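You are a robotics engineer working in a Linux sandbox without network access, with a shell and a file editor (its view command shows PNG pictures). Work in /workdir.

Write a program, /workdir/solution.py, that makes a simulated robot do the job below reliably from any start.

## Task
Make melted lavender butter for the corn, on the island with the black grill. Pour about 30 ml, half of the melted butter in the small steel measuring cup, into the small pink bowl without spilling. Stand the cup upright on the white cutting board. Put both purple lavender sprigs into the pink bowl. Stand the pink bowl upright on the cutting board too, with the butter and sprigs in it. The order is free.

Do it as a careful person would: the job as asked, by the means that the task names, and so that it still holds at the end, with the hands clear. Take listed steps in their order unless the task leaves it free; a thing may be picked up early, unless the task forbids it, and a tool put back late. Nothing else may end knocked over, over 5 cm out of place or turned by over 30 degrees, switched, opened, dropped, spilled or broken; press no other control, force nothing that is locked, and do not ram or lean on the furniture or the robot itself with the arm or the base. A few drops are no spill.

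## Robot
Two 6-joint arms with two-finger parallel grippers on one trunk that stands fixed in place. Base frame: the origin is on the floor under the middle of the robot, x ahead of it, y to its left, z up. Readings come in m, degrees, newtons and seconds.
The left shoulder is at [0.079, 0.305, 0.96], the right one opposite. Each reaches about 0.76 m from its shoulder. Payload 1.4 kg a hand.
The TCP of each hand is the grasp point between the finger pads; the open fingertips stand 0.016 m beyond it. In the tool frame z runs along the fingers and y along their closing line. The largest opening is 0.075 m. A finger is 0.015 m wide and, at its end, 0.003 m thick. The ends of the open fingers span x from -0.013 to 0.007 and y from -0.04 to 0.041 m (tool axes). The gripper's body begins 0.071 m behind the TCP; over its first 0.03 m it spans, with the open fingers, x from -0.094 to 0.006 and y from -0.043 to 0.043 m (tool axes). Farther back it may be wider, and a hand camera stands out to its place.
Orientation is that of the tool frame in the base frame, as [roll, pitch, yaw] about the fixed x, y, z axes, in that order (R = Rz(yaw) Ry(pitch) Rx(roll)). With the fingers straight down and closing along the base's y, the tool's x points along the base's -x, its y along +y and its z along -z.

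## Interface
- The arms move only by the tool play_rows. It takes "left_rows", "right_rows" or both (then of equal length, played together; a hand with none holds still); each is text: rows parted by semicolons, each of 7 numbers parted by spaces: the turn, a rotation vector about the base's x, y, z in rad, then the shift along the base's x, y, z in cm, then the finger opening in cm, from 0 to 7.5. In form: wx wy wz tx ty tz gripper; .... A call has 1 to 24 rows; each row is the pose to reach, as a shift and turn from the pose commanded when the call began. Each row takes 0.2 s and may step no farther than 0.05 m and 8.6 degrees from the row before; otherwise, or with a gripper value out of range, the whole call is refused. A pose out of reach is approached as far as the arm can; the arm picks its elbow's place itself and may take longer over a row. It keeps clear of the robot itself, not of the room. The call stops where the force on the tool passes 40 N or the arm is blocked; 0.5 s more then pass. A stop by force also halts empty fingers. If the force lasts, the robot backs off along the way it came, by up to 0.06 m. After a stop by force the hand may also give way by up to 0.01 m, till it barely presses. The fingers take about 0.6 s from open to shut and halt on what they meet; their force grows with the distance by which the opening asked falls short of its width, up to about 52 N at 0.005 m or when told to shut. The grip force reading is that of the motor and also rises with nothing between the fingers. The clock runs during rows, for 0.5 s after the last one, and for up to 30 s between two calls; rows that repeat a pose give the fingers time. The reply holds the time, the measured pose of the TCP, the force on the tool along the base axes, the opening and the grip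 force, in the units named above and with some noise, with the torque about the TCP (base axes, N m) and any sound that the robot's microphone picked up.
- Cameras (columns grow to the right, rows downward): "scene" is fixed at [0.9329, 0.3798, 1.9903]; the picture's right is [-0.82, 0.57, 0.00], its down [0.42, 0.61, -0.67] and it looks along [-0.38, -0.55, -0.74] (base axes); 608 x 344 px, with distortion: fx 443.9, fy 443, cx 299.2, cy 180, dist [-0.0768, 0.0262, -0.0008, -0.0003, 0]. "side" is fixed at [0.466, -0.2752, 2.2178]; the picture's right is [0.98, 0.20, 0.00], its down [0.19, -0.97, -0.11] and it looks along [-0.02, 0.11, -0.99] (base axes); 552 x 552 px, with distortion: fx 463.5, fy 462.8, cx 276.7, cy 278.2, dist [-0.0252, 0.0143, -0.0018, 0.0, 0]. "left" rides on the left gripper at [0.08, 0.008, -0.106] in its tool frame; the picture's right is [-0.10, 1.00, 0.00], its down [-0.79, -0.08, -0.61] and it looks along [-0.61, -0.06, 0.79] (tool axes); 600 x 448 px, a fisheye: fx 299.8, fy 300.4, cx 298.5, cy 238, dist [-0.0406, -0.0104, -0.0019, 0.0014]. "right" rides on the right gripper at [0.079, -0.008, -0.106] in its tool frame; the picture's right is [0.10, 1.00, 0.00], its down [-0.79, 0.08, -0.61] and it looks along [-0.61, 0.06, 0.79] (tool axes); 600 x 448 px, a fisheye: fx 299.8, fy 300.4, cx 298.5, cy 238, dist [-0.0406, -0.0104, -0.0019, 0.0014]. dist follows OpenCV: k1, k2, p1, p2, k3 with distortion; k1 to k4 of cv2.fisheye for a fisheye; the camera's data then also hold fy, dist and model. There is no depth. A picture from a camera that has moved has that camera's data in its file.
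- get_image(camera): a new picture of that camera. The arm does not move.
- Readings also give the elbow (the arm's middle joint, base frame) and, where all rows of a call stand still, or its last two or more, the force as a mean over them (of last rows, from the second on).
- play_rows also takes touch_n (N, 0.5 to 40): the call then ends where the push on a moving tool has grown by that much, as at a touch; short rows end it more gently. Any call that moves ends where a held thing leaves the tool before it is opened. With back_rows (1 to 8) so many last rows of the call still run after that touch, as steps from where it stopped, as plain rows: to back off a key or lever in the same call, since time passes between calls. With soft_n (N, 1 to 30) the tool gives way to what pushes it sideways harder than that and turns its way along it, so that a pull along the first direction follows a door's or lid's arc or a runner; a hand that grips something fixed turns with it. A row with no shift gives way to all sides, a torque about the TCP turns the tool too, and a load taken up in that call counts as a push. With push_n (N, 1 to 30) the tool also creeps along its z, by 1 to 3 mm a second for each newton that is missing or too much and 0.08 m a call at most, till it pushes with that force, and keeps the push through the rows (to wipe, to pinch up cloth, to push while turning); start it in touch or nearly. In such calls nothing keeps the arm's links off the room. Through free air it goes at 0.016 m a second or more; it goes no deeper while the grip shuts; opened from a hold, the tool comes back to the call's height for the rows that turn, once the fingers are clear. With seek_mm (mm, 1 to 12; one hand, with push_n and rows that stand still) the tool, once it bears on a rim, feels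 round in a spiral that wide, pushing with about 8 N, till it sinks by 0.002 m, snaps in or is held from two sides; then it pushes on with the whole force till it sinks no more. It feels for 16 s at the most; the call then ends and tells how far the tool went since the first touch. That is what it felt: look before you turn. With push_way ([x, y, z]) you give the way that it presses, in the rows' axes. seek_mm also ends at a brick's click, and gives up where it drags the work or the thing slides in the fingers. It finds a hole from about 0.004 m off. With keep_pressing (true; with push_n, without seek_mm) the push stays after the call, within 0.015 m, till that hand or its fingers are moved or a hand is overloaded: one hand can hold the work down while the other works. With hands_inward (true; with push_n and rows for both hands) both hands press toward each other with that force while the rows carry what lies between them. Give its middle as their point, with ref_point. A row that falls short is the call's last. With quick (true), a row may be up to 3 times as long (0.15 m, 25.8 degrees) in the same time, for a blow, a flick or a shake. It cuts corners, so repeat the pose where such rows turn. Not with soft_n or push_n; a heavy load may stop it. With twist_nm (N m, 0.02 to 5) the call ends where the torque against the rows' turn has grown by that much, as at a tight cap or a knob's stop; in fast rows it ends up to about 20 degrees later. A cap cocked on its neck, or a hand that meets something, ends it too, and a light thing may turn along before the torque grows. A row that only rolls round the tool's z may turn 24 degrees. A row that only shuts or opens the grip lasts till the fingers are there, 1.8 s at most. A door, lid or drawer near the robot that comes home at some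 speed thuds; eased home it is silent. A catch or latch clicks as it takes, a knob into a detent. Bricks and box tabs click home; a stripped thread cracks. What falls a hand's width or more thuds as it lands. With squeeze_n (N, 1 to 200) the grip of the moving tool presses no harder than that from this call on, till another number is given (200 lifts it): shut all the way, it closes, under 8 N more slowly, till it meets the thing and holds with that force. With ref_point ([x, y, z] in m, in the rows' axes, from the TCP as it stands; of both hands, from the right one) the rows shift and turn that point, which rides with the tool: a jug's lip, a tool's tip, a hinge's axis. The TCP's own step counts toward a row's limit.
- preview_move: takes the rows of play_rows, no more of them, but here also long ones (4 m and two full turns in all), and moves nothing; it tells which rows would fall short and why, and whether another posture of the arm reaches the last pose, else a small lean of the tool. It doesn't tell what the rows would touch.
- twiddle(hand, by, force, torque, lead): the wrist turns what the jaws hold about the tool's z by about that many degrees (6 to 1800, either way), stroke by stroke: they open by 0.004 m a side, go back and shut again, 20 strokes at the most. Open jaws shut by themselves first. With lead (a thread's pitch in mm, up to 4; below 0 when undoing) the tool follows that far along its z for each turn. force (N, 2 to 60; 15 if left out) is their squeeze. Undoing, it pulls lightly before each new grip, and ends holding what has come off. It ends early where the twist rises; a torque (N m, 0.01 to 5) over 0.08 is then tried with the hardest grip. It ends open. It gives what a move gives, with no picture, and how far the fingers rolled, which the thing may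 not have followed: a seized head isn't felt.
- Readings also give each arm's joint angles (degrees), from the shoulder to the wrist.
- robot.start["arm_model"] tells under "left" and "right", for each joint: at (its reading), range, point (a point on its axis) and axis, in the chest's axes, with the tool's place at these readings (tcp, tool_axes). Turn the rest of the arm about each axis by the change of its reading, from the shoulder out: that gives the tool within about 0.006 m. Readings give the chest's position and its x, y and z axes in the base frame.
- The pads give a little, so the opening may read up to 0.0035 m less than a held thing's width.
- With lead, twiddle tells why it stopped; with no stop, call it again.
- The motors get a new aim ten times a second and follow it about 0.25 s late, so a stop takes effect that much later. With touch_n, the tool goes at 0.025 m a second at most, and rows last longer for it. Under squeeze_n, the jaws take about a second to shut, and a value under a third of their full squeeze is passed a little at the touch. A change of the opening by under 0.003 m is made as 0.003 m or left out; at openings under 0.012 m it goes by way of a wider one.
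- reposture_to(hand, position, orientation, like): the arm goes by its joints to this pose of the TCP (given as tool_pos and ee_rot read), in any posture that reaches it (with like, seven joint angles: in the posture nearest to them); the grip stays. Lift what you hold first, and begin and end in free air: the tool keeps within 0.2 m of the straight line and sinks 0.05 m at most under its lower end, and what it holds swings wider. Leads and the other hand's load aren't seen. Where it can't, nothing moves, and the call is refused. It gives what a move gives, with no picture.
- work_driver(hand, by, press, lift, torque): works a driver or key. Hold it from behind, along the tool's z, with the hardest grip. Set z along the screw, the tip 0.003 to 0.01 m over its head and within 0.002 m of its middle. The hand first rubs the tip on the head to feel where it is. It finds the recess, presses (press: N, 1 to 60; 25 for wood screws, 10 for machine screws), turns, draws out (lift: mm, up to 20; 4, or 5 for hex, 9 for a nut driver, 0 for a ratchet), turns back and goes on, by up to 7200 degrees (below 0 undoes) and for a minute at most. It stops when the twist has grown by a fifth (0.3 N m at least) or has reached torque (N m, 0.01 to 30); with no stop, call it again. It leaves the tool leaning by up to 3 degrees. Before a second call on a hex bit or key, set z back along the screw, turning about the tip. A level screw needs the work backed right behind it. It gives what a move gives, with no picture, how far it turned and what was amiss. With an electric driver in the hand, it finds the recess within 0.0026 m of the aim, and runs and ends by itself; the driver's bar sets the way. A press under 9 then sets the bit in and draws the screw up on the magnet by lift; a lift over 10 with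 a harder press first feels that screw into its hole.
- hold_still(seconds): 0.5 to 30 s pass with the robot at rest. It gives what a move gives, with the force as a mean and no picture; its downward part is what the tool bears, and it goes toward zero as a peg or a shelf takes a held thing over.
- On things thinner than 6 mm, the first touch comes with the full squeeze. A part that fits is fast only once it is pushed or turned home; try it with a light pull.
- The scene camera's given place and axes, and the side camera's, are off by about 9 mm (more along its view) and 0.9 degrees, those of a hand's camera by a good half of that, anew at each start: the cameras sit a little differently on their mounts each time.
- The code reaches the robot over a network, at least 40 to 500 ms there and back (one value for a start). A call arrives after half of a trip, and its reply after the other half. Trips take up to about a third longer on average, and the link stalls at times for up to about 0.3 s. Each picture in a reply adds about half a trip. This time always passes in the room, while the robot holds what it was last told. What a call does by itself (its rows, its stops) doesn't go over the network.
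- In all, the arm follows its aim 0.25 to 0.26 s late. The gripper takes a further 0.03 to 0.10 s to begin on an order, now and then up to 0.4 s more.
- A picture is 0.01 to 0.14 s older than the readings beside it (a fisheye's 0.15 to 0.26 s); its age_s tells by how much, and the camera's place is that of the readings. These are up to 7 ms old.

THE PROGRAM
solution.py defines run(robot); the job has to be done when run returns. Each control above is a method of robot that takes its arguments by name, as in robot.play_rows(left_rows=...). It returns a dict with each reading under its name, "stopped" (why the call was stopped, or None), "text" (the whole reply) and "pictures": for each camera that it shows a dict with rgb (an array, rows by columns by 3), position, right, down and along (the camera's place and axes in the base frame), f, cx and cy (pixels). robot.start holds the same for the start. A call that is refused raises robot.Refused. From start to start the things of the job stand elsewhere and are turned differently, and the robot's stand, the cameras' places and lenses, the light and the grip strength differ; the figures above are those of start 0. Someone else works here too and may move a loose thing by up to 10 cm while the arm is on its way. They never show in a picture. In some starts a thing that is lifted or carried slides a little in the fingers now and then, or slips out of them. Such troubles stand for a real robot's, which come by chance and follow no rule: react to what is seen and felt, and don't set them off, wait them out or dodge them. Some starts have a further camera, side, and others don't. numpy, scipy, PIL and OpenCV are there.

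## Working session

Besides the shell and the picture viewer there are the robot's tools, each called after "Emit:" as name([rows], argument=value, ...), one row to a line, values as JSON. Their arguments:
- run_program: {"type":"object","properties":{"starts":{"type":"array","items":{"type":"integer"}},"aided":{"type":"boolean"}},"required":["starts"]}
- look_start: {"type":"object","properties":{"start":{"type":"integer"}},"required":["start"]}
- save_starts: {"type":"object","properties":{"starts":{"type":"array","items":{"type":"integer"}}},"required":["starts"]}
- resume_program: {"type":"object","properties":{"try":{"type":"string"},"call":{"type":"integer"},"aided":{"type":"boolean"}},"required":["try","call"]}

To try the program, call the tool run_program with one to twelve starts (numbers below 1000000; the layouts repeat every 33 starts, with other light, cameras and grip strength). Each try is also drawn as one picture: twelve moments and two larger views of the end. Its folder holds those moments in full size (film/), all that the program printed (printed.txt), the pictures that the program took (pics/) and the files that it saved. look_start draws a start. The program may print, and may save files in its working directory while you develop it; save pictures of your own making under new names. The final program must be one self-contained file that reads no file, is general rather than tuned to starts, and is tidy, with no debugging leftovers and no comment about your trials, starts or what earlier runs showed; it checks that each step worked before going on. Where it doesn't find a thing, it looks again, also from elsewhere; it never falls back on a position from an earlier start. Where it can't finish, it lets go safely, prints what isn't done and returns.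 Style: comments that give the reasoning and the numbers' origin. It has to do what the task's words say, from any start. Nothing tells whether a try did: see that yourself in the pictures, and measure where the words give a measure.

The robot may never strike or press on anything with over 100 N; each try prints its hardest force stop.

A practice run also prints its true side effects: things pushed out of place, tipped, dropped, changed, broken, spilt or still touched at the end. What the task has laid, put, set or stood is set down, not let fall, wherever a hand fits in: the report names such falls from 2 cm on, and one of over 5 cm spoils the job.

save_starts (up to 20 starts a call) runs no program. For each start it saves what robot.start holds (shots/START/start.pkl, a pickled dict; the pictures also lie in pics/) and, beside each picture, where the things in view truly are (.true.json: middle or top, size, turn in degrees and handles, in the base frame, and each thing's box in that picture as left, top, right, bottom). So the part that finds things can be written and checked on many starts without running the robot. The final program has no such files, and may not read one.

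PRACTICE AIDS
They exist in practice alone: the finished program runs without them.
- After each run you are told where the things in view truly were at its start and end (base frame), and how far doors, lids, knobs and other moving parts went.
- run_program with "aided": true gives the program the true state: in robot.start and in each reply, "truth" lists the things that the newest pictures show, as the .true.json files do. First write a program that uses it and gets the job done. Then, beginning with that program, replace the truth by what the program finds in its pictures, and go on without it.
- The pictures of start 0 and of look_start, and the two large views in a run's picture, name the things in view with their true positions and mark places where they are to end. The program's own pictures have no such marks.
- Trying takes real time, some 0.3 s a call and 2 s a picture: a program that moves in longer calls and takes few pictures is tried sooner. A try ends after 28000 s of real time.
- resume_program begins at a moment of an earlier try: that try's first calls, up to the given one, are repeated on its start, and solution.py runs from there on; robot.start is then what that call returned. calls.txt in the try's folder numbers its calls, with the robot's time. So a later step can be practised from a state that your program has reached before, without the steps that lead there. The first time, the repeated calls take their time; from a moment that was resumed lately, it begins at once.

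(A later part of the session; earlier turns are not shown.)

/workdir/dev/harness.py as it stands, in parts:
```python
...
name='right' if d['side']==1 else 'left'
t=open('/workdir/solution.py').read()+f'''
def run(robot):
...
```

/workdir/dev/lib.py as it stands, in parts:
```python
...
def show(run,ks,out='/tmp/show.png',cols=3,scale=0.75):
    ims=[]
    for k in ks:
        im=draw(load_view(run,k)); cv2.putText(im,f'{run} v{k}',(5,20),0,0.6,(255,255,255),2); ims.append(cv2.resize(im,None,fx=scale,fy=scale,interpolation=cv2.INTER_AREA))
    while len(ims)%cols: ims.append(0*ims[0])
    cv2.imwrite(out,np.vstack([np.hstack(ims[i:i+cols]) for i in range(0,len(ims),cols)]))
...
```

View /tmp/show.png

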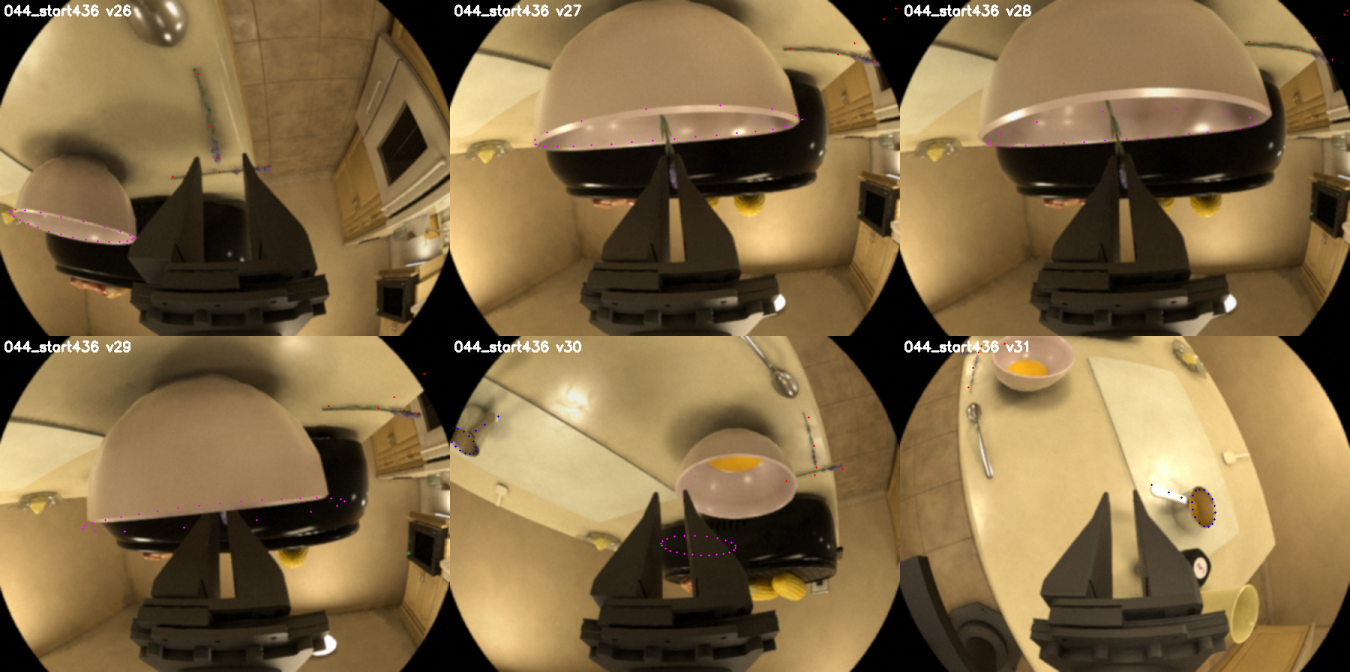

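```bash
cd /workdir; cat runs/044_start440/log.txt | cut -c1-230 | sed -n '18,90p'; cat runs/044_start440/printed.txt; sed -n 1,130p src/p4b_find.py
```

```text
[154s cpu 42 v18] meter 49.2 49.3 pool 9.1371 poured 8.7421 e 1.0552 [-0.     -0.0005  0.0015] 0.0055
[160s cpu 42 v19] pool 44 [ 0.0327 -0.001  -0.0003] 0.0002
[160s cpu 42 v19] meter 51.7 51.6 pool 17.0553 poured 14.962 e 1.3743 [-0.0002 -0.0004  0.0008] 0.0055
[165s cpu 42 v20] pool 38 [ 0.0347 -0.0011  0.    ] 0.0002
[165s cpu 42 v20] meter 54.2 54.4 pool 24.7238 poured 20.6905 e 1.7173 [-0.0002 -0.001   0.0003] 0.0055
[170s cpu 43 v21] pool 39 [ 0.0353 -0.0009  0.0001] 0.0003
[170s cpu 43 v21] meter 56.7 56.6 pool 26.9501 poured 25.6416 e 1.8679 [ 0.0001 -0.0013  0.0011] 0.0055
[175s cpu 43 v22] pool 41 [ 0.0364 -0.0014 -0.0003] 0.0002
[175s cpu 43 v22] meter 58.7 58.8 pool 30.7228 poured 29.245 e 2.0143 [-0.0002 -0.001   0.0009] 0.0053
[182s cpu 43 v22] place cup 0.0188 [ 0.637  -0.3806] 0.075
[198s cpu 44 v22] stood [-0.0123 -0.0176  0.9998  0.0014  0.001   0.003 ] 0.0053
[210s cpu 45 v24] pool 72 [ 0.0401 -0.0003  0.0002] 0.0002
[210s cpu 45 v24] poured 29.245 46.1983
[210s cpu 45 v24] STEP move_sprig
[216s cpu 46 v25] hover sprig [0.0029 0.0035 0.    ] 0.0 0.0262 along skew pitch lean [ 7.  0. 20. -0.] None
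[220s cpu 47 v26] low look sprig True [0.0021 0.0009 0.    ] 0.0
[229s cpu 47 v26] pressed [ 0.003  -0.0023  0.0035]
[234s cpu 47 v26] width 0.0
[235s cpu 47 v26] tight 0.0
[235s cpu 47 v26] TROUBLE the fingers hold nothing
[239s cpu 47 v26] STEP move_sprig
[241s cpu 48 v27] hover sprig [ 0.0167 -0.057   0.    ] 16.0 -0.0108 along skew pitch lean [ 7.  0. 20. -0.] None
[246s cpu 49 v28] hover sprig [ 0.0028 -0.0036  0.    ] 0.0 0.0088 along skew pitch lean [-7.  0. 40.  4.] None
[249s cpu 49 v29] low look sprig True [0.0039 0.0006 0.    ] 0.0
[254s cpu 49 v29] pressed [ 0.0005 -0.0007  0.004 ]
[259s cpu 49 v29] width 0.004
[260s cpu 49 v29] tight 0.0036
[260s cpu 49 v29] draw [-0.0212  0.0212  0.004 ]
[268s cpu 50 v29] over 0.0899
[269s cpu 50 v30] release 0.018 0.0036
[280s cpu 50 v31] lines [0.9829 0.1728]
[280s cpu 50 v31] STEP move_sprig
[290s cpu 52 v32] hover sprig [-0.0001 -0.0043  0.    ] 4.0 0.0209 along skew pitch lean [ -8.   0. -10.  -0.] None
[294s cpu 53 v33] low look sprig True [-0.0015  0.0001  0.    ] 0.0
[302s cpu 53 v33] pressed [-0.0009 -0.0003  0.0011]
[307s cpu 53 v33] width 0.0036
[308s cpu 53 v33] tight 0.0034
[308s cpu 53 v33] draw [0. 0. 0.]
[313s cpu 54 v33] over 0.093
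[314s cpu 54 v34] release 0.018 0.0034
[326s cpu 54 v35] lines [0.9999 0.8329]
[326s cpu 54 v35] STEP move_bowl
[330s cpu 55 v36] hover bowl [-0.0007  0.0017  0.0013] 0.0
[332s cpu 55 v37] low look bowl True [0. 0. 0.] 0.0
[332s cpu 55 v37] grasp -105.0 0.0148
[338s cpu 55 v37] at grasp [ 0.0016 -0.0015  0.0025]
[339s cpu 55 v37] width 0.0061
[342s cpu 55 v37] miss [-0.0073 -0.006  -0.0206] 4.4779 []
[345s cpu 55 v37] lifted [-0.006  -0.0051  1.      0.0008  0.001   0.0327] 0.0061
[345s cpu 55 v37] place bowl 0.016 [ 0.637  -0.2006] 0.075
[358s cpu 55 v37] stood [-0.0248 -0.0276  0.9993  0.0038  0.0019 -0.0027] 0.0061
[361s cpu 55 v37] miss [0.0029 0.0028 0.012 ] 2.1282 []
[364s cpu 56 v38] STEP inspect
[388s cpu 59 v43] lines [0.9648 0.7969]
[388s cpu 59 v43] inspect [ 0.712  -0.2906  0.    ] {'cup': (array([ 0.637 , -0.385 ,  0.9253]), 0.075), 'bowl': (array([ 0.6478, -0.2014,  0.9255]), 0.086)}
Could not put the sprigs into the bowl yet: the fingers hold nothing.


# ---------------------------------------------------------------------------------------------
# Finding things in a picture.
# ---------------------------------------------------------------------------------------------
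def ramp(values, low, high):
    return np.clip((values - low) / (high - low), 0, 1)


def butter_colour(red, blue, light):
    """Butter has hardly any blue (-1 and less); the steel wall above it mirrors it (-0.6)."""
    return ramp(-blue, 0.25, 0.55) * ramp(red, 0.0, 0.08)


def bowl_colour(red, blue, light):
    """The bowl is redder (0.05) and bluer (0.19) than the worktop; the board is less red."""
    return ramp(red + 0.6 * blue, 0.04, 0.14) * ramp(blue, -0.02, 0.06) * ramp(light, -1.3, -0.9)


class Rim:
    """What a vessel's rim looks like: a level circle with a colour inside it.

    alone: how much it counts against a place that the colour goes on outside the circle.
    """

    def __init__(self, radius, height, colour, alone, strength):
        self.radius, self.height, self.colour = radius, height, colour
        self.alone, self.strength = alone, strength

    def search(self, view, foot, within, slack):
        """The place of the vessel's foot at which the colour best ends in a circle, if any.

        It looks up to within (m) to the sides of foot, and up to slack above and below.
        """
        step, band = self.radius / 16, 0.16 * self.radius
        out = length(cells((0, 0), self.radius + band, step, 0)) - self.radius
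        found = []
        for rise in np.linspace(-slack, slack, 1 + 2 * int(np.ceil(np.sqrt(slack / 0.008)))):
            points = cells(foot, within + self.radius + band, step, foot[2] + rise + self.height)
            *colours, seen = view.colours(points)
            match = self.colour(*colours)
            inner, share = mean_under(match, seen, (out < 0) & (out > -band))
            outer, _ = mean_under(match, seen, (out > 0) & (out < band))
            middle, _ = mean_under(np.maximum(match, butter_colour(*colours)), seen, out < 0)
            # A pool in the bowl looks just like the cup, except that it has pink all round it.
            pink, _ = mean_under(bowl_colour(*colours), seen, (out > 0) & (out < band))
            rating = (inner - self.alone * outer) * middle * ramp(share, 0.2, 0.6) * (pink < 0.5)
            rating[length(points[..., :2] - foot[:2]) > within] = 0
            best = np.unravel_index(np.argmax(rating), rating.shape)
            found.append((rating[best], points[best] - [0, 0, self.height]))
        rating, place = max(found, key=lambda f: f[0])
        return place if rating > 0.2 else None

    def refine(self, view, foot, slack):
        """Fits the circle to edges. Gives the foot's place and the share of the rim that fits."""
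        outward = ring(1, 0, 90)
        circle = foot + self.radius * outward + [0, 0, self.height]
        moved = np.zeros(3)
        # The search is good to a tenth of the radius, which takes more pixels from close by.
        widest = max(5, round(0.1 * self.radius * view.focal[0] / length(foot - view.pose[:3, 3])))
        for reach in (widest, 5, 3, 2):
            pixels, across, strong = view.edges(circle + moved, outward, reach, self.strength)

            def misses(move):
                return ((view.pixels(circle + move) - pixels) * across).sum(1)[strong > 0.1]

            moved = robust_fit(misses, moved, (0.02, 0.02, slack), reach / 3, 3)
        return foot + moved, (np.abs(misses(moved)) < 1.2).sum() / len(circle)

    def lets_see(self, points, camera, foot):
        """Whether a camera sees these points in the vessel over its near wall."""
        share = (foot[2] + self.height - points[..., 2:]) / (camera[..., 2:] - points[..., 2:])
        return length((points + share * (camera - points) - foot)[..., :2]) < 0.9 * self.radius

    def is_at(self, view, foot):
        """Whether the rim's edges lie as expected, also in a view too flat to show the colour."""
        place, share = self.refine(view, foot, 0.005)
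        # Such a view tells the distance only to 16 mm.
        return share > 0.25 and length(place - foot) < 0.017

    def find(self, view, foot, within, slack=0.008, needed=0.35):
        place = self.search(view, foot, within, slack)
        if place is None:
            return None
        # In a flat view of half a rim, the old place may be the better one to fit from.
        starts = (place, foot) if length(place - foot) < 0.015 else (place,)
        place, share = max((self.refine(view, start, slack + 0.001) for start in starts),
                           key=lambda fit: fit[1])
        return place if share >= needed else None


BOWL_RIM = Rim(BOWL_RADIUS, BOWL_HEIGHT - 0.0004, bowl_colour, 1,
               lambda red, blue, light: 3 * red + 2.5 * blue + np.abs(light) * 0.6 + light * 0.2)
CUP_RIM = Rim(CUP_INSIDE, CUP_HEIGHT - 0.001, butter_colour, 1.8,
              lambda red, blue, light: 0.6 * red - blue + 0.3 * light)


def best_outline(total, count, points, within, yaws, inside):
    """x, y and yaw of the outline in which the matches at a grid of points best end; or None.

    total: the sum of the matches over count views. inside(points, place) tells how far points
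    lie inside the outline.
    """
    match, seen = total / np.maximum(count, 1), count > 0
    near, step = points[..., :2].mean((0, 1)), points[1, 0, 0] - points[0, 0, 0]
    kernel, found = cells((0, 0), 0.33, step, TOP), []
    for yaw in yaws:
        depth = inside(kernel, np.array([0, 0, yaw]))
        inner, share = mean_under(match, seen, (depth > 0) & (depth < 0.025))
        outer, _ = mean_under(match, seen, (depth < 0) & (depth > -0.025))
        rating = (inner - outer) * np.sqrt(np.maximum(share, 0))
        rating[(np.abs(points[..., :2] - near) > within).any(-1)] = 0
        best = np.unravel_index(np.argmax(rating), rating.shape)
        found.append((rating[best], np.r_[points[best][:2], yaw]))
    rating, place = max(found, key=lambda f: f[0])
    return place if rating > 0.15 else None


def find_board(views, near, within, turns, step):
    """The rectangle near an x, y and yaw that is paler and greener than what lies round it."""
    points = cells(near, np.add(within, 0.32), step, BOARD_TOP)
    total = count = 0
    for view in views:
        red, blue, light, seen = view.colours(points)
        seen &= light > -0.6    # what is darker is an arm or a thing in front of it
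        # The board is less red (-0.05) and bluer (0.09) than the worktop.
        total = total + seen * ramp(0.5 * blue - red, 0.02, 0.07) * ramp(-red, -0.01, 0.02)
        count = count + seen
    return best_outline(total, count, points, within, near[2] + turns, inside_board)
```

```bash
cd /workdir/dev; python3 -c "
from lib import *
show('044_start440',[24,25,26,27,28,29,30,31,32],scale=0.7)
"; grep -n "" ../runs/044_start440/calls.txt | sed -n '/ 21[0-9]\./,/ 24[0-9]\./p' | cut -c1-200 | head -30
```

```text
101:101 210.2 s hold_still
102:102 210.3 s get_image
103:103 214.5 s play_rows
104:104 215.6 s hold_still
105:105 215.7 s get_image
106:106 218.4 s play_rows
107:107 219.5 s hold_still
108:108 219.6 s get_image
109:109 222.0 s play_rows
110:110 223.0 s play_rows
111:111 224.0 s play_rows
112:112 225.0 s play_rows
113:113 226.4 s play_rows
114:114 227.8 s play_rows
115:115 229.2 s play_rows
116:116 230.6 s play_rows
117:117 232.0 s play_rows
118:118 233.6 s play_rows
119:119 234.8 s play_rows
120:120 236.2 s play_rows
121:121 238.6 s play_rows
122:122 239.4 s play_rows
123:123 240.3 s play_rows
```

View /tmp/show.png

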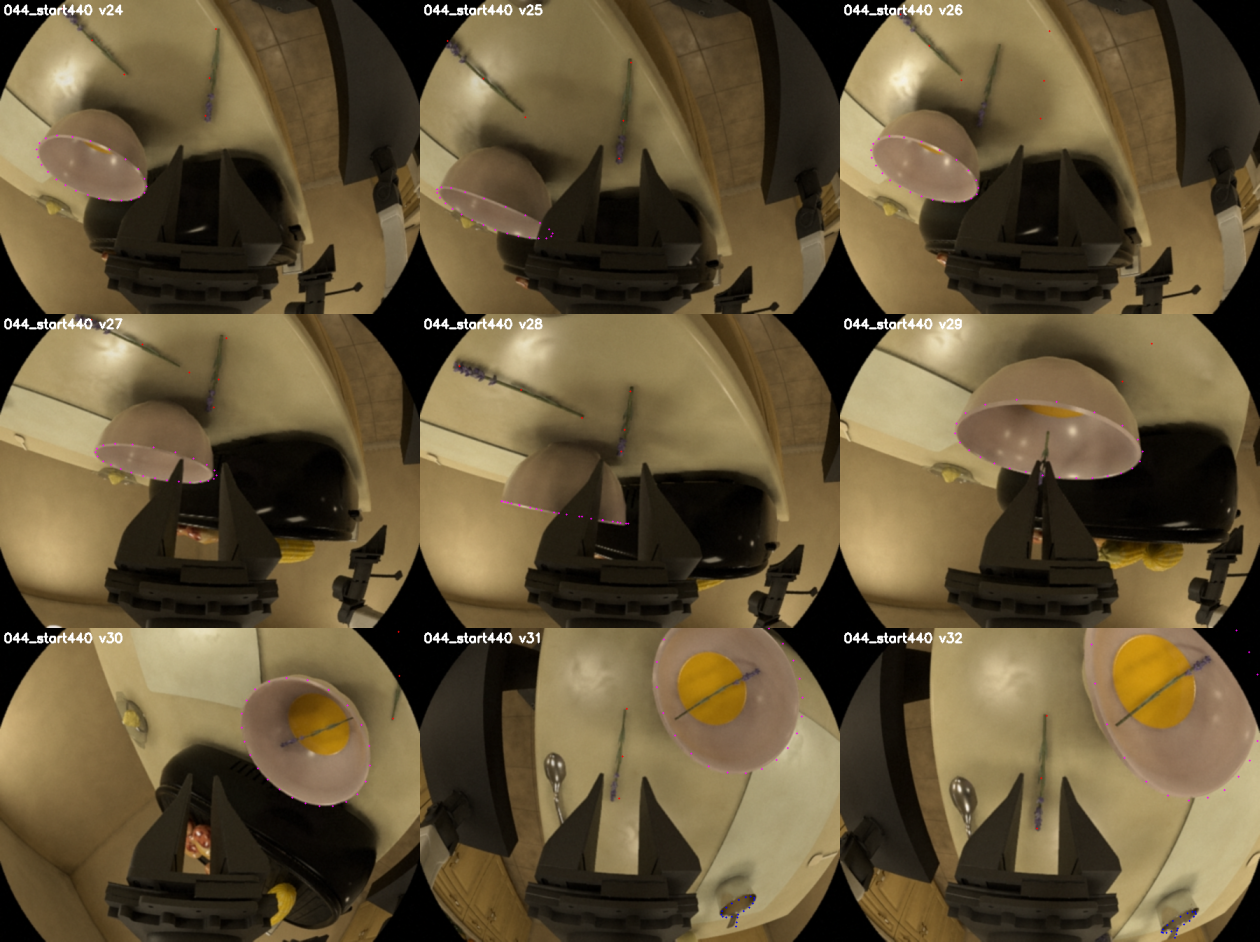

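```bash
cd /workdir; cat > solution.py <<'EOF'
def run(robot):
    s=robot.start
    print({k:v for k,v in s.items() if k not in ('pictures','arm_model','text','truth') and 'left' not in k})
    print(s.get('text'))
EOF
```

```text
(no output)
```

Emit:
resume_program(try="044_start440", call=118)

```text
start 440: the program ran to its end; ended at 234 s after 0 calls; force stops 0; side effects: none; picture: runs/045_start440/film.png
truly, at the start (base frame, m): measuring cup middle [0.474, -0.272, 0.946], turned -104.0 degrees; small bowl middle [0.482, -0.064, 0.957], turned -90.0 degrees; cutting board top [0.716, -0.302, 0.924], turned 90.0 degrees; lavender sprig middle [0.328, -0.052, 0.924], turned 55.0 degrees; pink bowl top [0.482, -0.064, 0.927], turned -90.0 degrees; lavender sprig middle [0.393, -0.162, 0.924], turned -91.0 degrees; dish towel middle [0.449, -0.604, 0.938], its own corners [[0.524, -0.567, 0.934], [0.523, -0.638, 0.927], [0.542, -0.637, 0.939], [0.554, -0.59, 0.926]], 20% lying open; teaspoon middle [0.325, -0.233, 0.928], turned -83.0 degrees; jar cap middle [0.525, -0.509, 1.032], turned 117.0 degrees; electric grill cord middle [0.449, 0.634, 0.93]; lavender jar middle [0.525, -0.509, 0.976], turned 117.0 degrees; corn cob middle [0.428, 0.198, 1.077], turned -90.0 degrees; corn cob middle [0.504, 0.226, 1.076], turned 90.0 degrees; grill plate middle [0.542, 0.228, 1.048], turned 90.0 degrees; chicken thigh middle [0.603, 0.318, 1.066]; electric grill plug middle [0.4, 0.833, 1.015], turned 0.0 degrees
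truly, at the end (base frame, m): measuring cup middle [0.658, -0.432, 0.95], turned -68.0 degrees; small bowl middle [0.482, -0.064, 0.957], turned -90.0 degrees; cutting board top [0.716, -0.302, 0.924], turned 90.0 degrees; lavender sprig middle [0.385, -0.072, 0.924], turned 39.0 degrees; pink bowl top [0.482, -0.064, 0.927], turned -90.0 degrees; lavender sprig middle [0.393, -0.162, 0.924], turned -91.0 degrees; teaspoon middle [0.325, -0.233, 0.928], turned -83.0 degrees; electric grill cord middle [0.449, 0.634, 0.93]; corn cob middle [0.428, 0.198, 1.077], turned -90.0 degrees; chicken drumstick middle [0.579, 0.146, 1.066]; corn cob middle [0.504, 0.226, 1.076], turned 90.0 degrees; electric grill middle [0.542, 0.228, 0.98], turned 90.0 degrees; grill plate middle [0.542, 0.228, 1.048], turned 90.0 degrees; chicken thigh middle [0.652, 0.141, 1.065]; chicken thigh middle [0.603, 0.318, 1.066]; electric grill plug middle [0.4, 0.833, 1.015], turned 0.0 degrees
{'stopped': None, 't': 233.6, 'right_tool_pos': [0.3302, -0.0406, 0.9407], 'right_ee_rot': [-177.3, 22.0, -124.2], 'right_ft_force': [0.0, 2.2, 4.9], 'right_mean force': [0.75, 1.39, 5.55], 'right_torque': [-0.06, 0.16, -0.04], 'right_width': 0.0, 'right_gripper_force': 22.7, 'right_joint angles': [44.4, 12.0, 0.0, 100.5, 45.4, 88.4, -10.6], 'right_elbow': [0.1142, -0.2478, 1.2179], "right joints allow a turn about the tool's z of": [130.0, -110.0], 'chest position': [-0.0003, 0.0, 0.9601], 'chest axes': [[1.0, 0.0, 0.0001], [0.0, 1.0, 0.0], [-0.0001, 0.0, 1.0]]}
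t: 233.6
left_tool_pos: [0.2367, 0.4631, 1.0347]
left_ee_rot: [179.5, -0.1, 179.8]
left_ft_force: [0.8, -0.8, 0.6]
left_mean force: [0.07, 0.19, 0.0]
left_torque: [-0.03, 0.02, -0.01]
left_width: 0.075
left_gripper_force: 0.0
left_joint angles: [-36.1, 1.3, 0.0, 90.8, 87.6, 90.5, -36.4]
left_elbow: [0.0811, 0.315, 1.2239]
right_tool_pos: [0.3302, -0.0406, 0.9407]
right_ee_rot: [-177.3, 22.0, -124.2]
right_ft_force: [0.0, 2.2, 4.9]
right_mean force: [0.75, 1.39, 5.55]
right_torque: [-0.06, 0.16, -0.04]
right_width: 0.0
right_gripper_force: 22.7
right_joint angles: [44.4, 12.0, 0.0, 100.5, 45.4, 88.4, -10.6]
right_elbow: [0.1142, -0.2478, 1.2179]
right joints allow a turn about the tool's z of: [130.0, -110.0]
chest position: [-0.0003, 0.0, 0.9601]
chest axes: [[1.0, 0.0, 0.0001], [0.0, 1.0, 0.0], [-0.0001, 0.0, 1.0]]
```

```bash
cd /workdir; sed -n '123,200p' runs/044_start440/calls.txt | tr '\n' ';'; cat > solution.py <<'EOF'
def run(robot):
    s=robot.start
    print({k:v for k,v in s.items() if k in ('t','right_tool_pos','right_ft_force','right_width','right_gripper_force')})
EOF
```

```text
123 240.3 s play_rows;124 241.4 s hold_still;125 241.4 s get_image;126 244.4 s play_rows;127 245.5 s hold_still;128 245.6 s get_image;129 247.8 s play_rows;130 248.9 s hold_still;131 249.0 s get_image;132 250.9 s play_rows;133 252.3 s play_rows;134 253.9 s play_rows;135 255.3 s play_rows;136 256.6 s play_rows;137 258.8 s play_rows;138 260.0 s play_rows;139 262.6 s play_rows;140 263.6 s play_rows;141 265.6 s play_rows;142 268.1 s play_rows;143 269.2 s hold_still;144 269.2 s get_image;145 271.1 s play_rows;146 271.9 s play_rows;147 273.9 s play_rows;148 275.3 s play_rows;149 276.9 s play_rows;150 279.4 s play_rows;151 280.5 s hold_still;152 280.6 s get_image;153 285.1 s play_rows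;154 289.1 s play_rows;155 290.1 s hold_still;156 290.2 s get_image;157 293.3 s play_rows;158 294.4 s hold_still;159 294.5 s get_image;160 297.5 s play_rows;161 298.9 s play_rows;162 300.2 s play_rows;163 301.7 s play_rows;164 303.1 s play_rows;165 304.4 s play_rows;166 306.6 s play_rows;167 307.8 s play_rows;168 309.8 s play_rows;169 310.8 s play_rows;170 313.1 s play_rows;171 314.1 s hold_still;172 314.2 s get_image;173 315.9 s play_rows;174 316.9 s play_rows;175 318.9 s play_rows;176 319.9 s play_rows;177 321.2 s play_rows;178 322.9 s play_rows;179 324.4 s play_rows;180 325.5 s hold_still;181 325.6 s get_image;182 328.8 s play_rows;183 329.9 s hold_still;184 329.9 s get_image;185 331.4 s play_rows;186 332.5 s hold_still;187 332.6 s get_image;188 333.8 s play_rows;189 336.6 s play_rows;190 337.6 s play_rows;191 339.2 s play_rows;192 342.4 s play_rows;193 344.4 s play_rows;194 345.4 s play_rows;195 349.4 s play_rows;196 350.6 s play_rows;197 352.4 s play_rows;198 353.6 s play_rows;199 355.0 s play_rows;200 356.4 s play_rows;
```

Emit:
resume_program(try="044_start440", call=149)

```text
start 440: the program ran to its end; ended at 277 s after 0 calls; force stops 0; side effects: none; picture: runs/046_start440/film.png
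truly, at the start (base frame, m): measuring cup middle [0.474, -0.272, 0.946], turned -104.0 degrees; small bowl middle [0.482, -0.064, 0.957], turned -90.0 degrees; cutting board top [0.716, -0.302, 0.924], turned 90.0 degrees; lavender sprig middle [0.328, -0.052, 0.924], turned 55.0 degrees; pink bowl top [0.482, -0.064, 0.927], turned -90.0 degrees; lavender sprig middle [0.393, -0.162, 0.924], turned -91.0 degrees; dish towel middle [0.449, -0.604, 0.938], its own corners [[0.524, -0.567, 0.934], [0.523, -0.638, 0.927], [0.542, -0.637, 0.939], [0.554, -0.59, 0.926]], 20% lying open; teaspoon middle [0.325, -0.233, 0.928], turned -83.0 degrees; jar cap middle [0.525, -0.509, 1.032], turned 117.0 degrees; electric grill cord middle [0.449, 0.634, 0.93]; lavender jar middle [0.525, -0.509, 0.976], turned 117.0 degrees; corn cob middle [0.428, 0.198, 1.077], turned -90.0 degrees; corn cob middle [0.504, 0.226, 1.076], turned 90.0 degrees; grill plate middle [0.542, 0.228, 1.048], turned 90.0 degrees; chicken thigh middle [0.603, 0.318, 1.066]; electric grill plug middle [0.4, 0.833, 1.015], turned 0.0 degrees
truly, at the end (base frame, m): measuring cup middle [0.658, -0.432, 0.95], turned -68.0 degrees; small bowl middle [0.482, -0.064, 0.957], turned -90.0 degrees; cutting board top [0.716, -0.302, 0.924], turned 90.0 degrees; lavender sprig middle [0.481, -0.066, 0.96], turned 43.0 degrees; pink bowl top [0.482, -0.064, 0.927], turned -90.0 degrees; lavender sprig middle [0.393, -0.162, 0.924], turned -91.0 degrees; teaspoon middle [0.325, -0.233, 0.928], turned -83.0 degrees; chicken drumstick middle [0.579, 0.146, 1.066]; chicken thigh middle [0.652, 0.141, 1.065]; corn cob middle [0.428, 0.198, 1.077], turned -90.0 degrees; corn cob middle [0.504, 0.226, 1.076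], turned 90.0 degrees; electric grill cord middle [0.449, 0.634, 0.93]; grill plate middle [0.542, 0.228, 1.048], turned 90.0 degrees; electric grill middle [0.542, 0.228, 0.98], turned 90.0 degrees; cutting board middle [0.716, -0.302, 0.922], turned 89.0 degrees; chicken drumstick middle [0.659, 0.252, 1.066]
{'t': 276.9, 'right_tool_pos': [0.4708, -0.0695, 1.0476], 'right_ft_force': [-2.5, -1.5, -1.2], 'right_width': 0.0157, 'right_gripper_force': 0.0}
```

Emit:
resume_program(try="044_start440", call=167)

```text
start 440: the program ran to its end; ended at 308 s after 0 calls; force stops 0; side effects: lavender sprig broken; lavender sprig is still touched; picture: runs/047_start440/film.png
truly, at the start (base frame, m): measuring cup middle [0.474, -0.272, 0.946], turned -104.0 degrees; small bowl middle [0.482, -0.064, 0.957], turned -90.0 degrees; cutting board top [0.716, -0.302, 0.924], turned 90.0 degrees; lavender sprig middle [0.328, -0.052, 0.924], turned 55.0 degrees; pink bowl top [0.482, -0.064, 0.927], turned -90.0 degrees; lavender sprig middle [0.393, -0.162, 0.924], turned -91.0 degrees; dish towel middle [0.449, -0.604, 0.938], its own corners [[0.524, -0.567, 0.934], [0.523, -0.638, 0.927], [0.542, -0.637, 0.939], [0.554, -0.59, 0.926]], 20% lying open; teaspoon middle [0.325, -0.233, 0.928], turned -83.0 degrees; jar cap middle [0.525, -0.509, 1.032], turned 117.0 degrees; electric grill cord middle [0.449, 0.634, 0.93]; lavender jar middle [0.525, -0.509, 0.976], turned 117.0 degrees; corn cob middle [0.428, 0.198, 1.077], turned -90.0 degrees; corn cob middle [0.504, 0.226, 1.076], turned 90.0 degrees; grill plate middle [0.542, 0.228, 1.048], turned 90.0 degrees; chicken thigh middle [0.603, 0.318, 1.066]; electric grill plug middle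 [0.4, 0.833, 1.015], turned 0.0 degrees
truly, at the end (base frame, m): measuring cup middle [0.658, -0.432, 0.95], turned -68.0 degrees; small bowl middle [0.482, -0.064, 0.957], turned -90.0 degrees; cutting board top [0.716, -0.302, 0.924], turned 90.0 degrees; lavender sprig middle [0.481, -0.066, 0.96], turned 43.0 degrees; pink bowl top [0.482, -0.064, 0.927], turned -90.0 degrees; lavender sprig middle [0.391, -0.162, 0.925], turned -93.0 degrees; teaspoon middle [0.325, -0.233, 0.928], turned -83.0 degrees; electric grill cord middle [0.449, 0.634, 0.93]; corn cob middle [0.428, 0.198, 1.077], turned -90.0 degrees; cutting board middle [0.716, -0.302, 0.922], turned 89.0 degrees; corn cob middle [0.504, 0.226, 1.076], turned 90.0 degrees; chicken drumstick middle [0.579, 0.146, 1.066]; lavender jar middle [0.525, -0.509, 0.976], turned 117.0 degrees; grill plate middle [0.542, 0.228, 1.048], turned 90.0 degrees; jar cap middle [0.525, -0.509, 1.032], turned 117.0 degrees; chicken thigh middle [0.603, 0.318, 1.066]
{'t': 307.8, 'right_tool_pos': [0.3924, -0.1515, 0.9345], 'right_ft_force': [-0.7, 0.5, 4.5], 'right_width': 0.0034, 'right_gripper_force': 16.8}
```

Emit:
resume_program(try="044_start440", call=165)

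```text
start 440: the program ran to its end; ended at 304 s after 0 calls; force stops 0; side effects: none; picture: runs/048_start440/film.png
truly, at the start (base frame, m): measuring cup middle [0.474, -0.272, 0.946], turned -104.0 degrees; small bowl middle [0.482, -0.064, 0.957], turned -90.0 degrees; cutting board top [0.716, -0.302, 0.924], turned 90.0 degrees; lavender sprig middle [0.328, -0.052, 0.924], turned 55.0 degrees; pink bowl top [0.482, -0.064, 0.927], turned -90.0 degrees; lavender sprig middle [0.393, -0.162, 0.924], turned -91.0 degrees; dish towel middle [0.449, -0.604, 0.938], its own corners [[0.524, -0.567, 0.934], [0.523, -0.638, 0.927], [0.542, -0.637, 0.939], [0.554, -0.59, 0.926]], 20% lying open; teaspoon middle [0.325, -0.233, 0.928], turned -83.0 degrees; jar cap middle [0.525, -0.509, 1.032], turned 117.0 degrees; electric grill cord middle [0.449, 0.634, 0.93]; lavender jar middle [0.525, -0.509, 0.976], turned 117.0 degrees; corn cob middle [0.428, 0.198, 1.077], turned -90.0 degrees; corn cob middle [0.504, 0.226, 1.076], turned 90.0 degrees; grill plate middle [0.542, 0.228, 1.048], turned 90.0 degrees; chicken thigh middle [0.603, 0.318, 1.066]; electric grill plug middle [0.4, 0.833, 1.015], turned 0.0 degrees
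truly, at the end (base frame, m): measuring cup middle [0.658, -0.432, 0.95], turned -68.0 degrees; small bowl middle [0.482, -0.064, 0.957], turned -90.0 degrees; cutting board top [0.716, -0.302, 0.924], turned 90.0 degrees; lavender sprig middle [0.481, -0.066, 0.96], turned 43.0 degrees; pink bowl top [0.482, -0.064, 0.927], turned -90.0 degrees; lavender sprig middle [0.393, -0.162, 0.924], turned -91.0 degrees; teaspoon middle [0.325, -0.233, 0.928], turned -83.0 degrees; electric grill cord middle [0.449, 0.634, 0.93]; corn cob middle [0.428, 0.198, 1.077], turned -90.0 degrees; cutting board middle [0.716, -0.302, 0.922], turned 89.0 degrees; corn cob middle [0.504, 0.226, 1.076], turned 90.0 degrees; chicken drumstick middle [0.579, 0.146, 1.066]; lavender jar middle [0.525, -0.509, 0.976], turned 117.0 degrees; grill plate middle [0.542, 0.228, 1.048], turned 90.0 degrees; jar cap middle [0.525, -0.509, 1.032], turned 117.0 degrees; chicken thigh middle [0.603, 0.318, 1.066]
{'t': 304.4, 'right_tool_pos': [0.3919, -0.1515, 0.9345], 'right_ft_force': [0.9, 0.5, 5.4], 'right_width': 0.0127, 'right_gripper_force': 0.6}
```

Emit:
resume_program(try="044_start440", call=166)

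```text
start 440: the program ran to its end; ended at 307 s after 0 calls; force stops 0; side effects: lavender sprig broken; lavender sprig is still touched; picture: runs/049_start440/film.png
truly, at the start (base frame, m): measuring cup middle [0.474, -0.272, 0.946], turned -104.0 degrees; small bowl middle [0.482, -0.064, 0.957], turned -90.0 degrees; cutting board top [0.716, -0.302, 0.924], turned 90.0 degrees; lavender sprig middle [0.328, -0.052, 0.924], turned 55.0 degrees; pink bowl top [0.482, -0.064, 0.927], turned -90.0 degrees; lavender sprig middle [0.393, -0.162, 0.924], turned -91.0 degrees; dish towel middle [0.449, -0.604, 0.938], its own corners [[0.524, -0.567, 0.934], [0.523, -0.638, 0.927], [0.542, -0.637, 0.939], [0.554, -0.59, 0.926]], 20% lying open; teaspoon middle [0.325, -0.233, 0.928], turned -83.0 degrees; jar cap middle [0.525, -0.509, 1.032], turned 117.0 degrees; electric grill cord middle [0.449, 0.634, 0.93]; lavender jar middle [0.525, -0.509, 0.976], turned 117.0 degrees; corn cob middle [0.428, 0.198, 1.077], turned -90.0 degrees; corn cob middle [0.504, 0.226, 1.076], turned 90.0 degrees; grill plate middle [0.542, 0.228, 1.048], turned 90.0 degrees; chicken thigh middle [0.603, 0.318, 1.066]; electric grill plug middle [0.4, 0.833, 1.015], turned 0.0 degrees
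truly, at the end (base frame, m): measuring cup middle [0.658, -0.432, 0.95], turned -68.0 degrees; small bowl middle [0.482, -0.064, 0.957], turned -90.0 degrees; cutting board top [0.716, -0.302, 0.924], turned 90.0 degrees; lavender sprig middle [0.481, -0.066, 0.96], turned 43.0 degrees; pink bowl top [0.482, -0.064, 0.927], turned -90.0 degrees; lavender sprig middle [0.391, -0.162, 0.925], turned -93.0 degrees; teaspoon middle [0.325, -0.233, 0.928], turned -83.0 degrees; electric grill cord middle [0.449, 0.634, 0.93]; corn cob middle [0.428, 0.198, 1.077], turned -90.0 degrees; cutting board middle [0.716, -0.302, 0.922], turned 89.0 degrees; corn cob middle [0.504, 0.226, 1.076], turned 90.0 degrees; chicken drumstick middle [0.579, 0.146, 1.066]; lavender jar middle [0.525, -0.509, 0.976], turned 117.0 degrees; grill plate middle [0.542, 0.228, 1.048], turned 90.0 degrees; jar cap middle [0.525, -0.509, 1.032], turned 117.0 degrees; chicken thigh middle [0.603, 0.318, 1.066]
{'t': 306.6, 'right_tool_pos': [0.3925, -0.1515, 0.9345], 'right_ft_force': [-2.8, 0.1, 3.8], 'right_width': 0.0036, 'right_gripper_force': 8.5}
```

```bash
cd /workdir; cat > dev/grip_test.py <<'EOF'
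import sys
steps=sys.argv[1]
open('/workdir/solution.py','w').write(f'''
def run(robot):
    hand='right' if robot.start['right_width']<0.05 else 'left'
    for opening,squeeze,n,dz in {steps}:
        r=robot.play_rows(**{{hand+'_rows':'; '.join([f'0 0 0 0 0 {{dz*(k+1)/n}} {{opening}}' for k in range(n)])}},squeeze_n=squeeze)
        print(opening,squeeze,{{k.replace(hand+'_',''):v for k,v in r.items() if k in ('t',hand+'_tool_pos',hand+'_ft_force',hand+'_width',hand+'_gripper_force') or 'sound' in k or 'hear' in k}},[l for l in r['text'].splitlines() if not l.startswith(('left','right','chest','t:'))])
''')
EOF
python3 dev/grip_test.py "[(0.2,6,3,0),(0.2,6,4,2)]"
```

```text
(no output)
```

Emit:
resume_program(try="044_start440", call=165)

```text
start 440: the program ran to its end; ended at 308 s after 2 calls; force stops 0; side effects: lavender sprig broken; lavender sprig is still touched; picture: runs/050_start440/film.png
truly, at the start (base frame, m): measuring cup middle [0.474, -0.272, 0.946], turned -104.0 degrees; small bowl middle [0.482, -0.064, 0.957], turned -90.0 degrees; cutting board top [0.716, -0.302, 0.924], turned 90.0 degrees; lavender sprig middle [0.328, -0.052, 0.924], turned 55.0 degrees; pink bowl top [0.482, -0.064, 0.927], turned -90.0 degrees; lavender sprig middle [0.393, -0.162, 0.924], turned -91.0 degrees; dish towel middle [0.449, -0.604, 0.938], its own corners [[0.524, -0.567, 0.934], [0.523, -0.638, 0.927], [0.542, -0.637, 0.939], [0.554, -0.59, 0.926]], 20% lying open; teaspoon middle [0.325, -0.233, 0.928], turned -83.0 degrees; jar cap middle [0.525, -0.509, 1.032], turned 117.0 degrees; electric grill cord middle [0.449, 0.634, 0.93]; lavender jar middle [0.525, -0.509, 0.976], turned 117.0 degrees; corn cob middle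 [0.428, 0.198, 1.077], turned -90.0 degrees; corn cob middle [0.504, 0.226, 1.076], turned 90.0 degrees; grill plate middle [0.542, 0.228, 1.048], turned 90.0 degrees; chicken thigh middle [0.603, 0.318, 1.066]; electric grill plug middle [0.4, 0.833, 1.015], turned 0.0 degrees
truly, at the end (base frame, m): measuring cup middle [0.658, -0.432, 0.95], turned -68.0 degrees; small bowl middle [0.482, -0.064, 0.957], turned -90.0 degrees; cutting board top [0.716, -0.302, 0.924], turned 90.0 degrees; lavender sprig middle [0.481, -0.066, 0.96], turned 43.0 degrees; pink bowl top [0.482, -0.064, 0.927], turned -90.0 degrees; lavender sprig middle [0.39, -0.162, 0.934], turned -93.0 degrees; teaspoon middle [0.325, -0.233, 0.928], turned -83.0 degrees; electric grill cord middle [0.449, 0.634, 0.93]; corn cob middle [0.428, 0.198, 1.077], turned -90.0 degrees; cutting board middle [0.716, -0.302, 0.922], turned 89.0 degrees; corn cob middle [0.504, 0.226, 1.076], turned 90.0 degrees; chicken drumstick middle [0.579, 0.146, 1.066]; lavender jar middle [0.525, -0.509, 0.976], turned 117.0 degrees; grill plate middle [0.542, 0.228, 1.048], turned 90.0 degrees; jar cap middle [0.525, -0.509, 1.032], turned 117.0 degrees; chicken thigh middle [0.603, 0.318, 1.066]
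0.2 6 {'t': 306.6, 'tool_pos': [0.3927, -0.1515, 0.9345], 'ft_force': [-2.6, -1.2, 5.5], 'width': 0.0036, 'gripper_force': 7.8} []
0.2 6 {'t': 307.9, 'tool_pos': [0.3916, -0.1521, 0.9444], 'ft_force': [1.0, 0.0, -0.8], 'width': 0.0036, 'gripper_force': 8.2} []
```

```bash
cd /workdir; python3 dev/grip_test.py "[(0.7,200,3,0),(0.4,200,3,0),(0.4,200,4,2)]"
```

```text
(no output)
```

Emit:
resume_program(try="044_start440", call=165)

```text
start 440: the program ran to its end; ended at 308 s after 3 calls; force stops 0; side effects: lavender sprig is still touched; picture: runs/051_start440/film.png
truly, at the start (base frame, m): measuring cup middle [0.474, -0.272, 0.946], turned -104.0 degrees; small bowl middle [0.482, -0.064, 0.957], turned -90.0 degrees; cutting board top [0.716, -0.302, 0.924], turned 90.0 degrees; lavender sprig middle [0.328, -0.052, 0.924], turned 55.0 degrees; pink bowl top [0.482, -0.064, 0.927], turned -90.0 degrees; lavender sprig middle [0.393, -0.162, 0.924], turned -91.0 degrees; dish towel middle [0.449, -0.604, 0.938], its own corners [[0.524, -0.567, 0.934], [0.523, -0.638, 0.927], [0.542, -0.637, 0.939], [0.554, -0.59, 0.926]], 20% lying open; teaspoon middle [0.325, -0.233, 0.928], turned -83.0 degrees; jar cap middle [0.525, -0.509, 1.032], turned 117.0 degrees; electric grill cord middle [0.449, 0.634, 0.93]; lavender jar middle [0.525, -0.509, 0.976], turned 117.0 degrees; corn cob middle [0.428, 0.198, 1.077], turned -90.0 degrees; corn cob middle [0.504, 0.226, 1.076], turned 90.0 degrees; grill plate middle [0.542, 0.228, 1.048], turned 90.0 degrees; chicken thigh middle [0.603, 0.318, 1.066]; electric grill plug middle [0.4, 0.833, 1.015], turned 0.0 degrees
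truly, at the end (base frame, m): measuring cup middle [0.658, -0.432, 0.95], turned -68.0 degrees; small bowl middle [0.482, -0.064, 0.957], turned -90.0 degrees; cutting board top [0.716, -0.302, 0.924], turned 90.0 degrees; lavender sprig middle [0.481, -0.066, 0.96], turned 43.0 degrees; pink bowl top [0.482, -0.064, 0.927], turned -90.0 degrees; lavender sprig middle [0.392, -0.162, 0.925], turned -92.0 degrees; teaspoon middle [0.325, -0.233, 0.928], turned -83.0 degrees; electric grill cord middle [0.449, 0.634, 0.93]; corn cob middle [0.428, 0.198, 1.077], turned -90.0 degrees; cutting board middle [0.716, -0.302, 0.922], turned 89.0 degrees; corn cob middle [0.504, 0.226, 1.076], turned 90.0 degrees; chicken drumstick middle [0.579, 0.146, 1.066]; lavender jar middle [0.525, -0.509, 0.976], turned 117.0 degrees; grill plate middle [0.542, 0.228, 1.048], turned 90.0 degrees; jar cap middle [0.525, -0.509, 1.032], turned 117.0 degrees; chicken thigh middle [0.603, 0.318, 1.066]
0.7 200 {'t': 305.8, 'tool_pos': [0.392, -0.1513, 0.9345], 'ft_force': [1.6, -0.2, 5.8], 'width': 0.0075, 'gripper_force': 0.2} []
0.4 200 {'t': 307.0, 'tool_pos': [0.3914, -0.1509, 0.9346], 'ft_force': [-1.2, -0.8, 8.0], 'width': 0.0042, 'gripper_force': 48.0} []
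0.4 200 {'t': 308.0, 'tool_pos': [0.3935, -0.1504, 0.9353], 'ft_force': [-0.5, 0.1, -0.3], 'width': 0.0031, 'gripper_force': 42.4} ['stopped in row 1 (right hand): the held thing left the tool; the commanded pose is now the measured one']
```

```bash
cd /workdir; python3 dev/grip_test.py "[(0.7,200,3,0),(0.0,200,3,0)]"
```

```text
(no output)
```

Emit:
resume_program(try="044_start440", call=165)

```text
start 440: the program ran to its end; ended at 307 s after 2 calls; force stops 0; side effects: lavender sprig broken; lavender sprig is still touched; picture: runs/052_start440/film.png
truly, at the start (base frame, m): measuring cup middle [0.474, -0.272, 0.946], turned -104.0 degrees; small bowl middle [0.482, -0.064, 0.957], turned -90.0 degrees; cutting board top [0.716, -0.302, 0.924], turned 90.0 degrees; lavender sprig middle [0.328, -0.052, 0.924], turned 55.0 degrees; pink bowl top [0.482, -0.064, 0.927], turned -90.0 degrees; lavender sprig middle [0.393, -0.162, 0.924], turned -91.0 degrees; dish towel middle [0.449, -0.604, 0.938], its own corners [[0.524, -0.567, 0.934], [0.523, -0.638, 0.927], [0.542, -0.637, 0.939], [0.554, -0.59, 0.926]], 20% lying open; teaspoon middle [0.325, -0.233, 0.928], turned -83.0 degrees; jar cap middle [0.525, -0.509, 1.032], turned 117.0 degrees; electric grill cord middle [0.449, 0.634, 0.93]; lavender jar middle [0.525, -0.509, 0.976], turned 117.0 degrees; corn cob middle [0.428, 0.198, 1.077], turned -90.0 degrees; corn cob middle [0.504, 0.226, 1.076], turned 90.0 degrees; grill plate middle [0.542, 0.228, 1.048], turned 90.0 degrees; chicken thigh middle [0.603, 0.318, 1.066]; electric grill plug middle [0.4, 0.833, 1.015], turned 0.0 degrees
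truly, at the end (base frame, m): measuring cup middle [0.658, -0.432, 0.95], turned -68.0 degrees; small bowl middle [0.482, -0.064, 0.957], turned -90.0 degrees; cutting board top [0.716, -0.302, 0.924], turned 90.0 degrees; lavender sprig middle [0.481, -0.066, 0.96], turned 43.0 degrees; pink bowl top [0.482, -0.064, 0.927], turned -90.0 degrees; lavender sprig middle [0.391, -0.161, 0.924], turned -93.0 degrees; teaspoon middle [0.325, -0.233, 0.928], turned -83.0 degrees; electric grill cord middle [0.449, 0.634, 0.93]; corn cob middle [0.428, 0.198, 1.077], turned -90.0 degrees; cutting board middle [0.716, -0.302, 0.922], turned 89.0 degrees; corn cob middle [0.504, 0.226, 1.076], turned 90.0 degrees; chicken drumstick middle [0.579, 0.146, 1.066]; lavender jar middle [0.525, -0.509, 0.976], turned 117.0 degrees; grill plate middle [0.542, 0.228, 1.048], turned 90.0 degrees; jar cap middle [0.525, -0.509, 1.032], turned 117.0 degrees; chicken thigh middle [0.603, 0.318, 1.066]
0.7 200 {'t': 305.8, 'tool_pos': [0.392, -0.1513, 0.9345], 'ft_force': [1.6, -0.2, 5.8], 'width': 0.0075, 'gripper_force': 0.2} []
0.0 200 {'t': 307.2, 'tool_pos': [0.3928, -0.1505, 0.9348], 'ft_force': [1.6, 0.5, 6.7], 'width': 0.0021, 'gripper_force': 59.6} []
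```

```bash
cd /workdir; python3 dev/grip_test.py "[(0.7,200,3,0),(1.3,200,3,0),(0.6,200,3,0),(1.3,200,3,0),(0.55,200,3,0),(1.3,200,3,0),(0.5,200,3,0),(1.3,200,3,0),(0.5,6,3,0),(1.3,200,3,0),(0.45,6,3,0),(0,6,3,0),(0,15,3,0),(0,15,4,2)]"
```

```text
(no output)
```

Emit:
resume_program(try="044_start440", call=165)

```text
start 440: the program ran to its end; ended at 324 s after 14 calls; force stops 0; side effects: lavender sprig is still touched; picture: runs/053_start440/film.png
truly, at the start (base frame, m): measuring cup middle [0.474, -0.272, 0.946], turned -104.0 degrees; small bowl middle [0.482, -0.064, 0.957], turned -90.0 degrees; cutting board top [0.716, -0.302, 0.924], turned 90.0 degrees; lavender sprig middle [0.328, -0.052, 0.924], turned 55.0 degrees; pink bowl top [0.482, -0.064, 0.927], turned -90.0 degrees; lavender sprig middle [0.393, -0.162, 0.924], turned -91.0 degrees; dish towel middle [0.449, -0.604, 0.938], its own corners [[0.524, -0.567, 0.934], [0.523, -0.638, 0.927], [0.542, -0.637, 0.939], [0.554, -0.59, 0.926]], 20% lying open; teaspoon middle [0.325, -0.233, 0.928], turned -83.0 degrees; jar cap middle [0.525, -0.509, 1.032], turned 117.0 degrees; electric grill cord middle [0.449, 0.634, 0.93]; lavender jar middle [0.525, -0.509, 0.976], turned 117.0 degrees; corn cob middle [0.428, 0.198, 1.077], turned -90.0 degrees; corn cob middle [0.504, 0.226, 1.076], turned 90.0 degrees; grill plate middle [0.542, 0.228, 1.048], turned 90.0 degrees; chicken thigh middle [0.603, 0.318, 1.066]; electric grill plug middle [0.4, 0.833, 1.015], turned 0.0 degrees
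truly, at the end (base frame, m): measuring cup middle [0.658, -0.432, 0.95], turned -68.0 degrees; small bowl middle [0.482, -0.064, 0.957], turned -90.0 degrees; cutting board top [0.716, -0.302, 0.924], turned 90.0 degrees; lavender sprig middle [0.481, -0.066, 0.96], turned 43.0 degrees; pink bowl top [0.482, -0.064, 0.927], turned -90.0 degrees; lavender sprig middle [0.391, -0.163, 0.934], turned -93.0 degrees; teaspoon middle [0.325, -0.233, 0.928], turned -83.0 degrees; electric grill cord middle [0.449, 0.634, 0.93]; corn cob middle [0.428, 0.198, 1.077], turned -90.0 degrees; cutting board middle [0.716, -0.302, 0.922], turned 89.0 degrees; corn cob middle [0.504, 0.226, 1.076], turned 90.0 degrees; chicken drumstick middle [0.579, 0.146, 1.066]; lavender jar middle [0.525, -0.509, 0.976], turned 117.0 degrees; grill plate middle [0.542, 0.228, 1.048], turned 90.0 degrees; jar cap middle [0.525, -0.509, 1.032], turned 117.0 degrees; chicken thigh middle [0.603, 0.318, 1.066]
0.7 200 {'t': 305.8, 'tool_pos': [0.392, -0.1513, 0.9345], 'ft_force': [1.6, -0.2, 5.8], 'width': 0.0075, 'gripper_force': 0.2} []
1.3 200 {'t': 307.2, 'tool_pos': [0.3927, -0.1512, 0.9348], 'ft_force': [1.1, 0.2, 6.7], 'width': 0.0127, 'gripper_force': 0.1} []
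0.6 200 {'t': 308.6, 'tool_pos': [0.3914, -0.1511, 0.9346], 'ft_force': [1.6, -0.9, 5.3], 'width': 0.0065, 'gripper_force': 6.9} []
1.3 200 {'t': 310.0, 'tool_pos': [0.3921, -0.1509, 0.9345], 'ft_force': [2.6, -0.9, 6.4], 'width': 0.0126, 'gripper_force': 0.2} []
0.55 200 {'t': 311.4, 'tool_pos': [0.3911, -0.151, 0.9345], 'ft_force': [1.2, -0.2, 4.9], 'width': 0.0065, 'gripper_force': 7.2} []
1.3 200 {'t': 312.6, 'tool_pos': [0.3919, -0.1506, 0.9347], 'ft_force': [-0.6, -0.2, 6.1], 'width': 0.0135, 'gripper_force': 0.0} []
0.5 200 {'t': 313.8, 'tool_pos': [0.3905, -0.1508, 0.9345], 'ft_force': [-0.3, -0.5, 5.6], 'width': 0.0064, 'gripper_force': 8.2} []
1.3 200 {'t': 315.4, 'tool_pos': [0.3928, -0.1507, 0.9347], 'ft_force': [0.4, -0.6, 5.8], 'width': 0.0134, 'gripper_force': 0.3} []
0.5 6 {'t': 316.8, 'tool_pos': [0.3913, -0.151, 0.9344], 'ft_force': [1.1, 0.2, 5.8], 'width': 0.0064, 'gripper_force': 8.5} []
1.3 200 {'t': 318.0, 'tool_pos': [0.3937, -0.1507, 0.9347], 'ft_force': [0.6, -0.9, 5.4], 'width': 0.0134, 'gripper_force': 0.0} []
0.45 6 {'t': 319.4, 'tool_pos': [0.3918, -0.1512, 0.9345], 'ft_force': [-1.0, -0.6, 4.7], 'width': 0.0062, 'gripper_force': 8.8} []
0 6 {'t': 320.6, 'tool_pos': [0.3918, -0.1512, 0.9345], 'ft_force': [-0.6, 0.4, 5.1], 'width': 0.0062, 'gripper_force': 9.2} []
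0 15 {'t': 322.3, 'tool_pos': [0.3909, -0.1511, 0.9343], 'ft_force': [1.5, -0.1, 6.4], 'width': 0.0036, 'gripper_force': 18.6} []
0 15 {'t': 323.7, 'tool_pos': [0.3925, -0.1514, 0.9439], 'ft_force': [-4.4, -1.7, -3.0], 'width': 0.0036, 'gripper_force': 17.8} []
```

```bash
cd /workdir; python3 dev/grip_test.py "[(0.5,6,3,0),(0,15,3,0),(0,15,4,2),(0,15,4,4)]"
```

```text
(no output)
```

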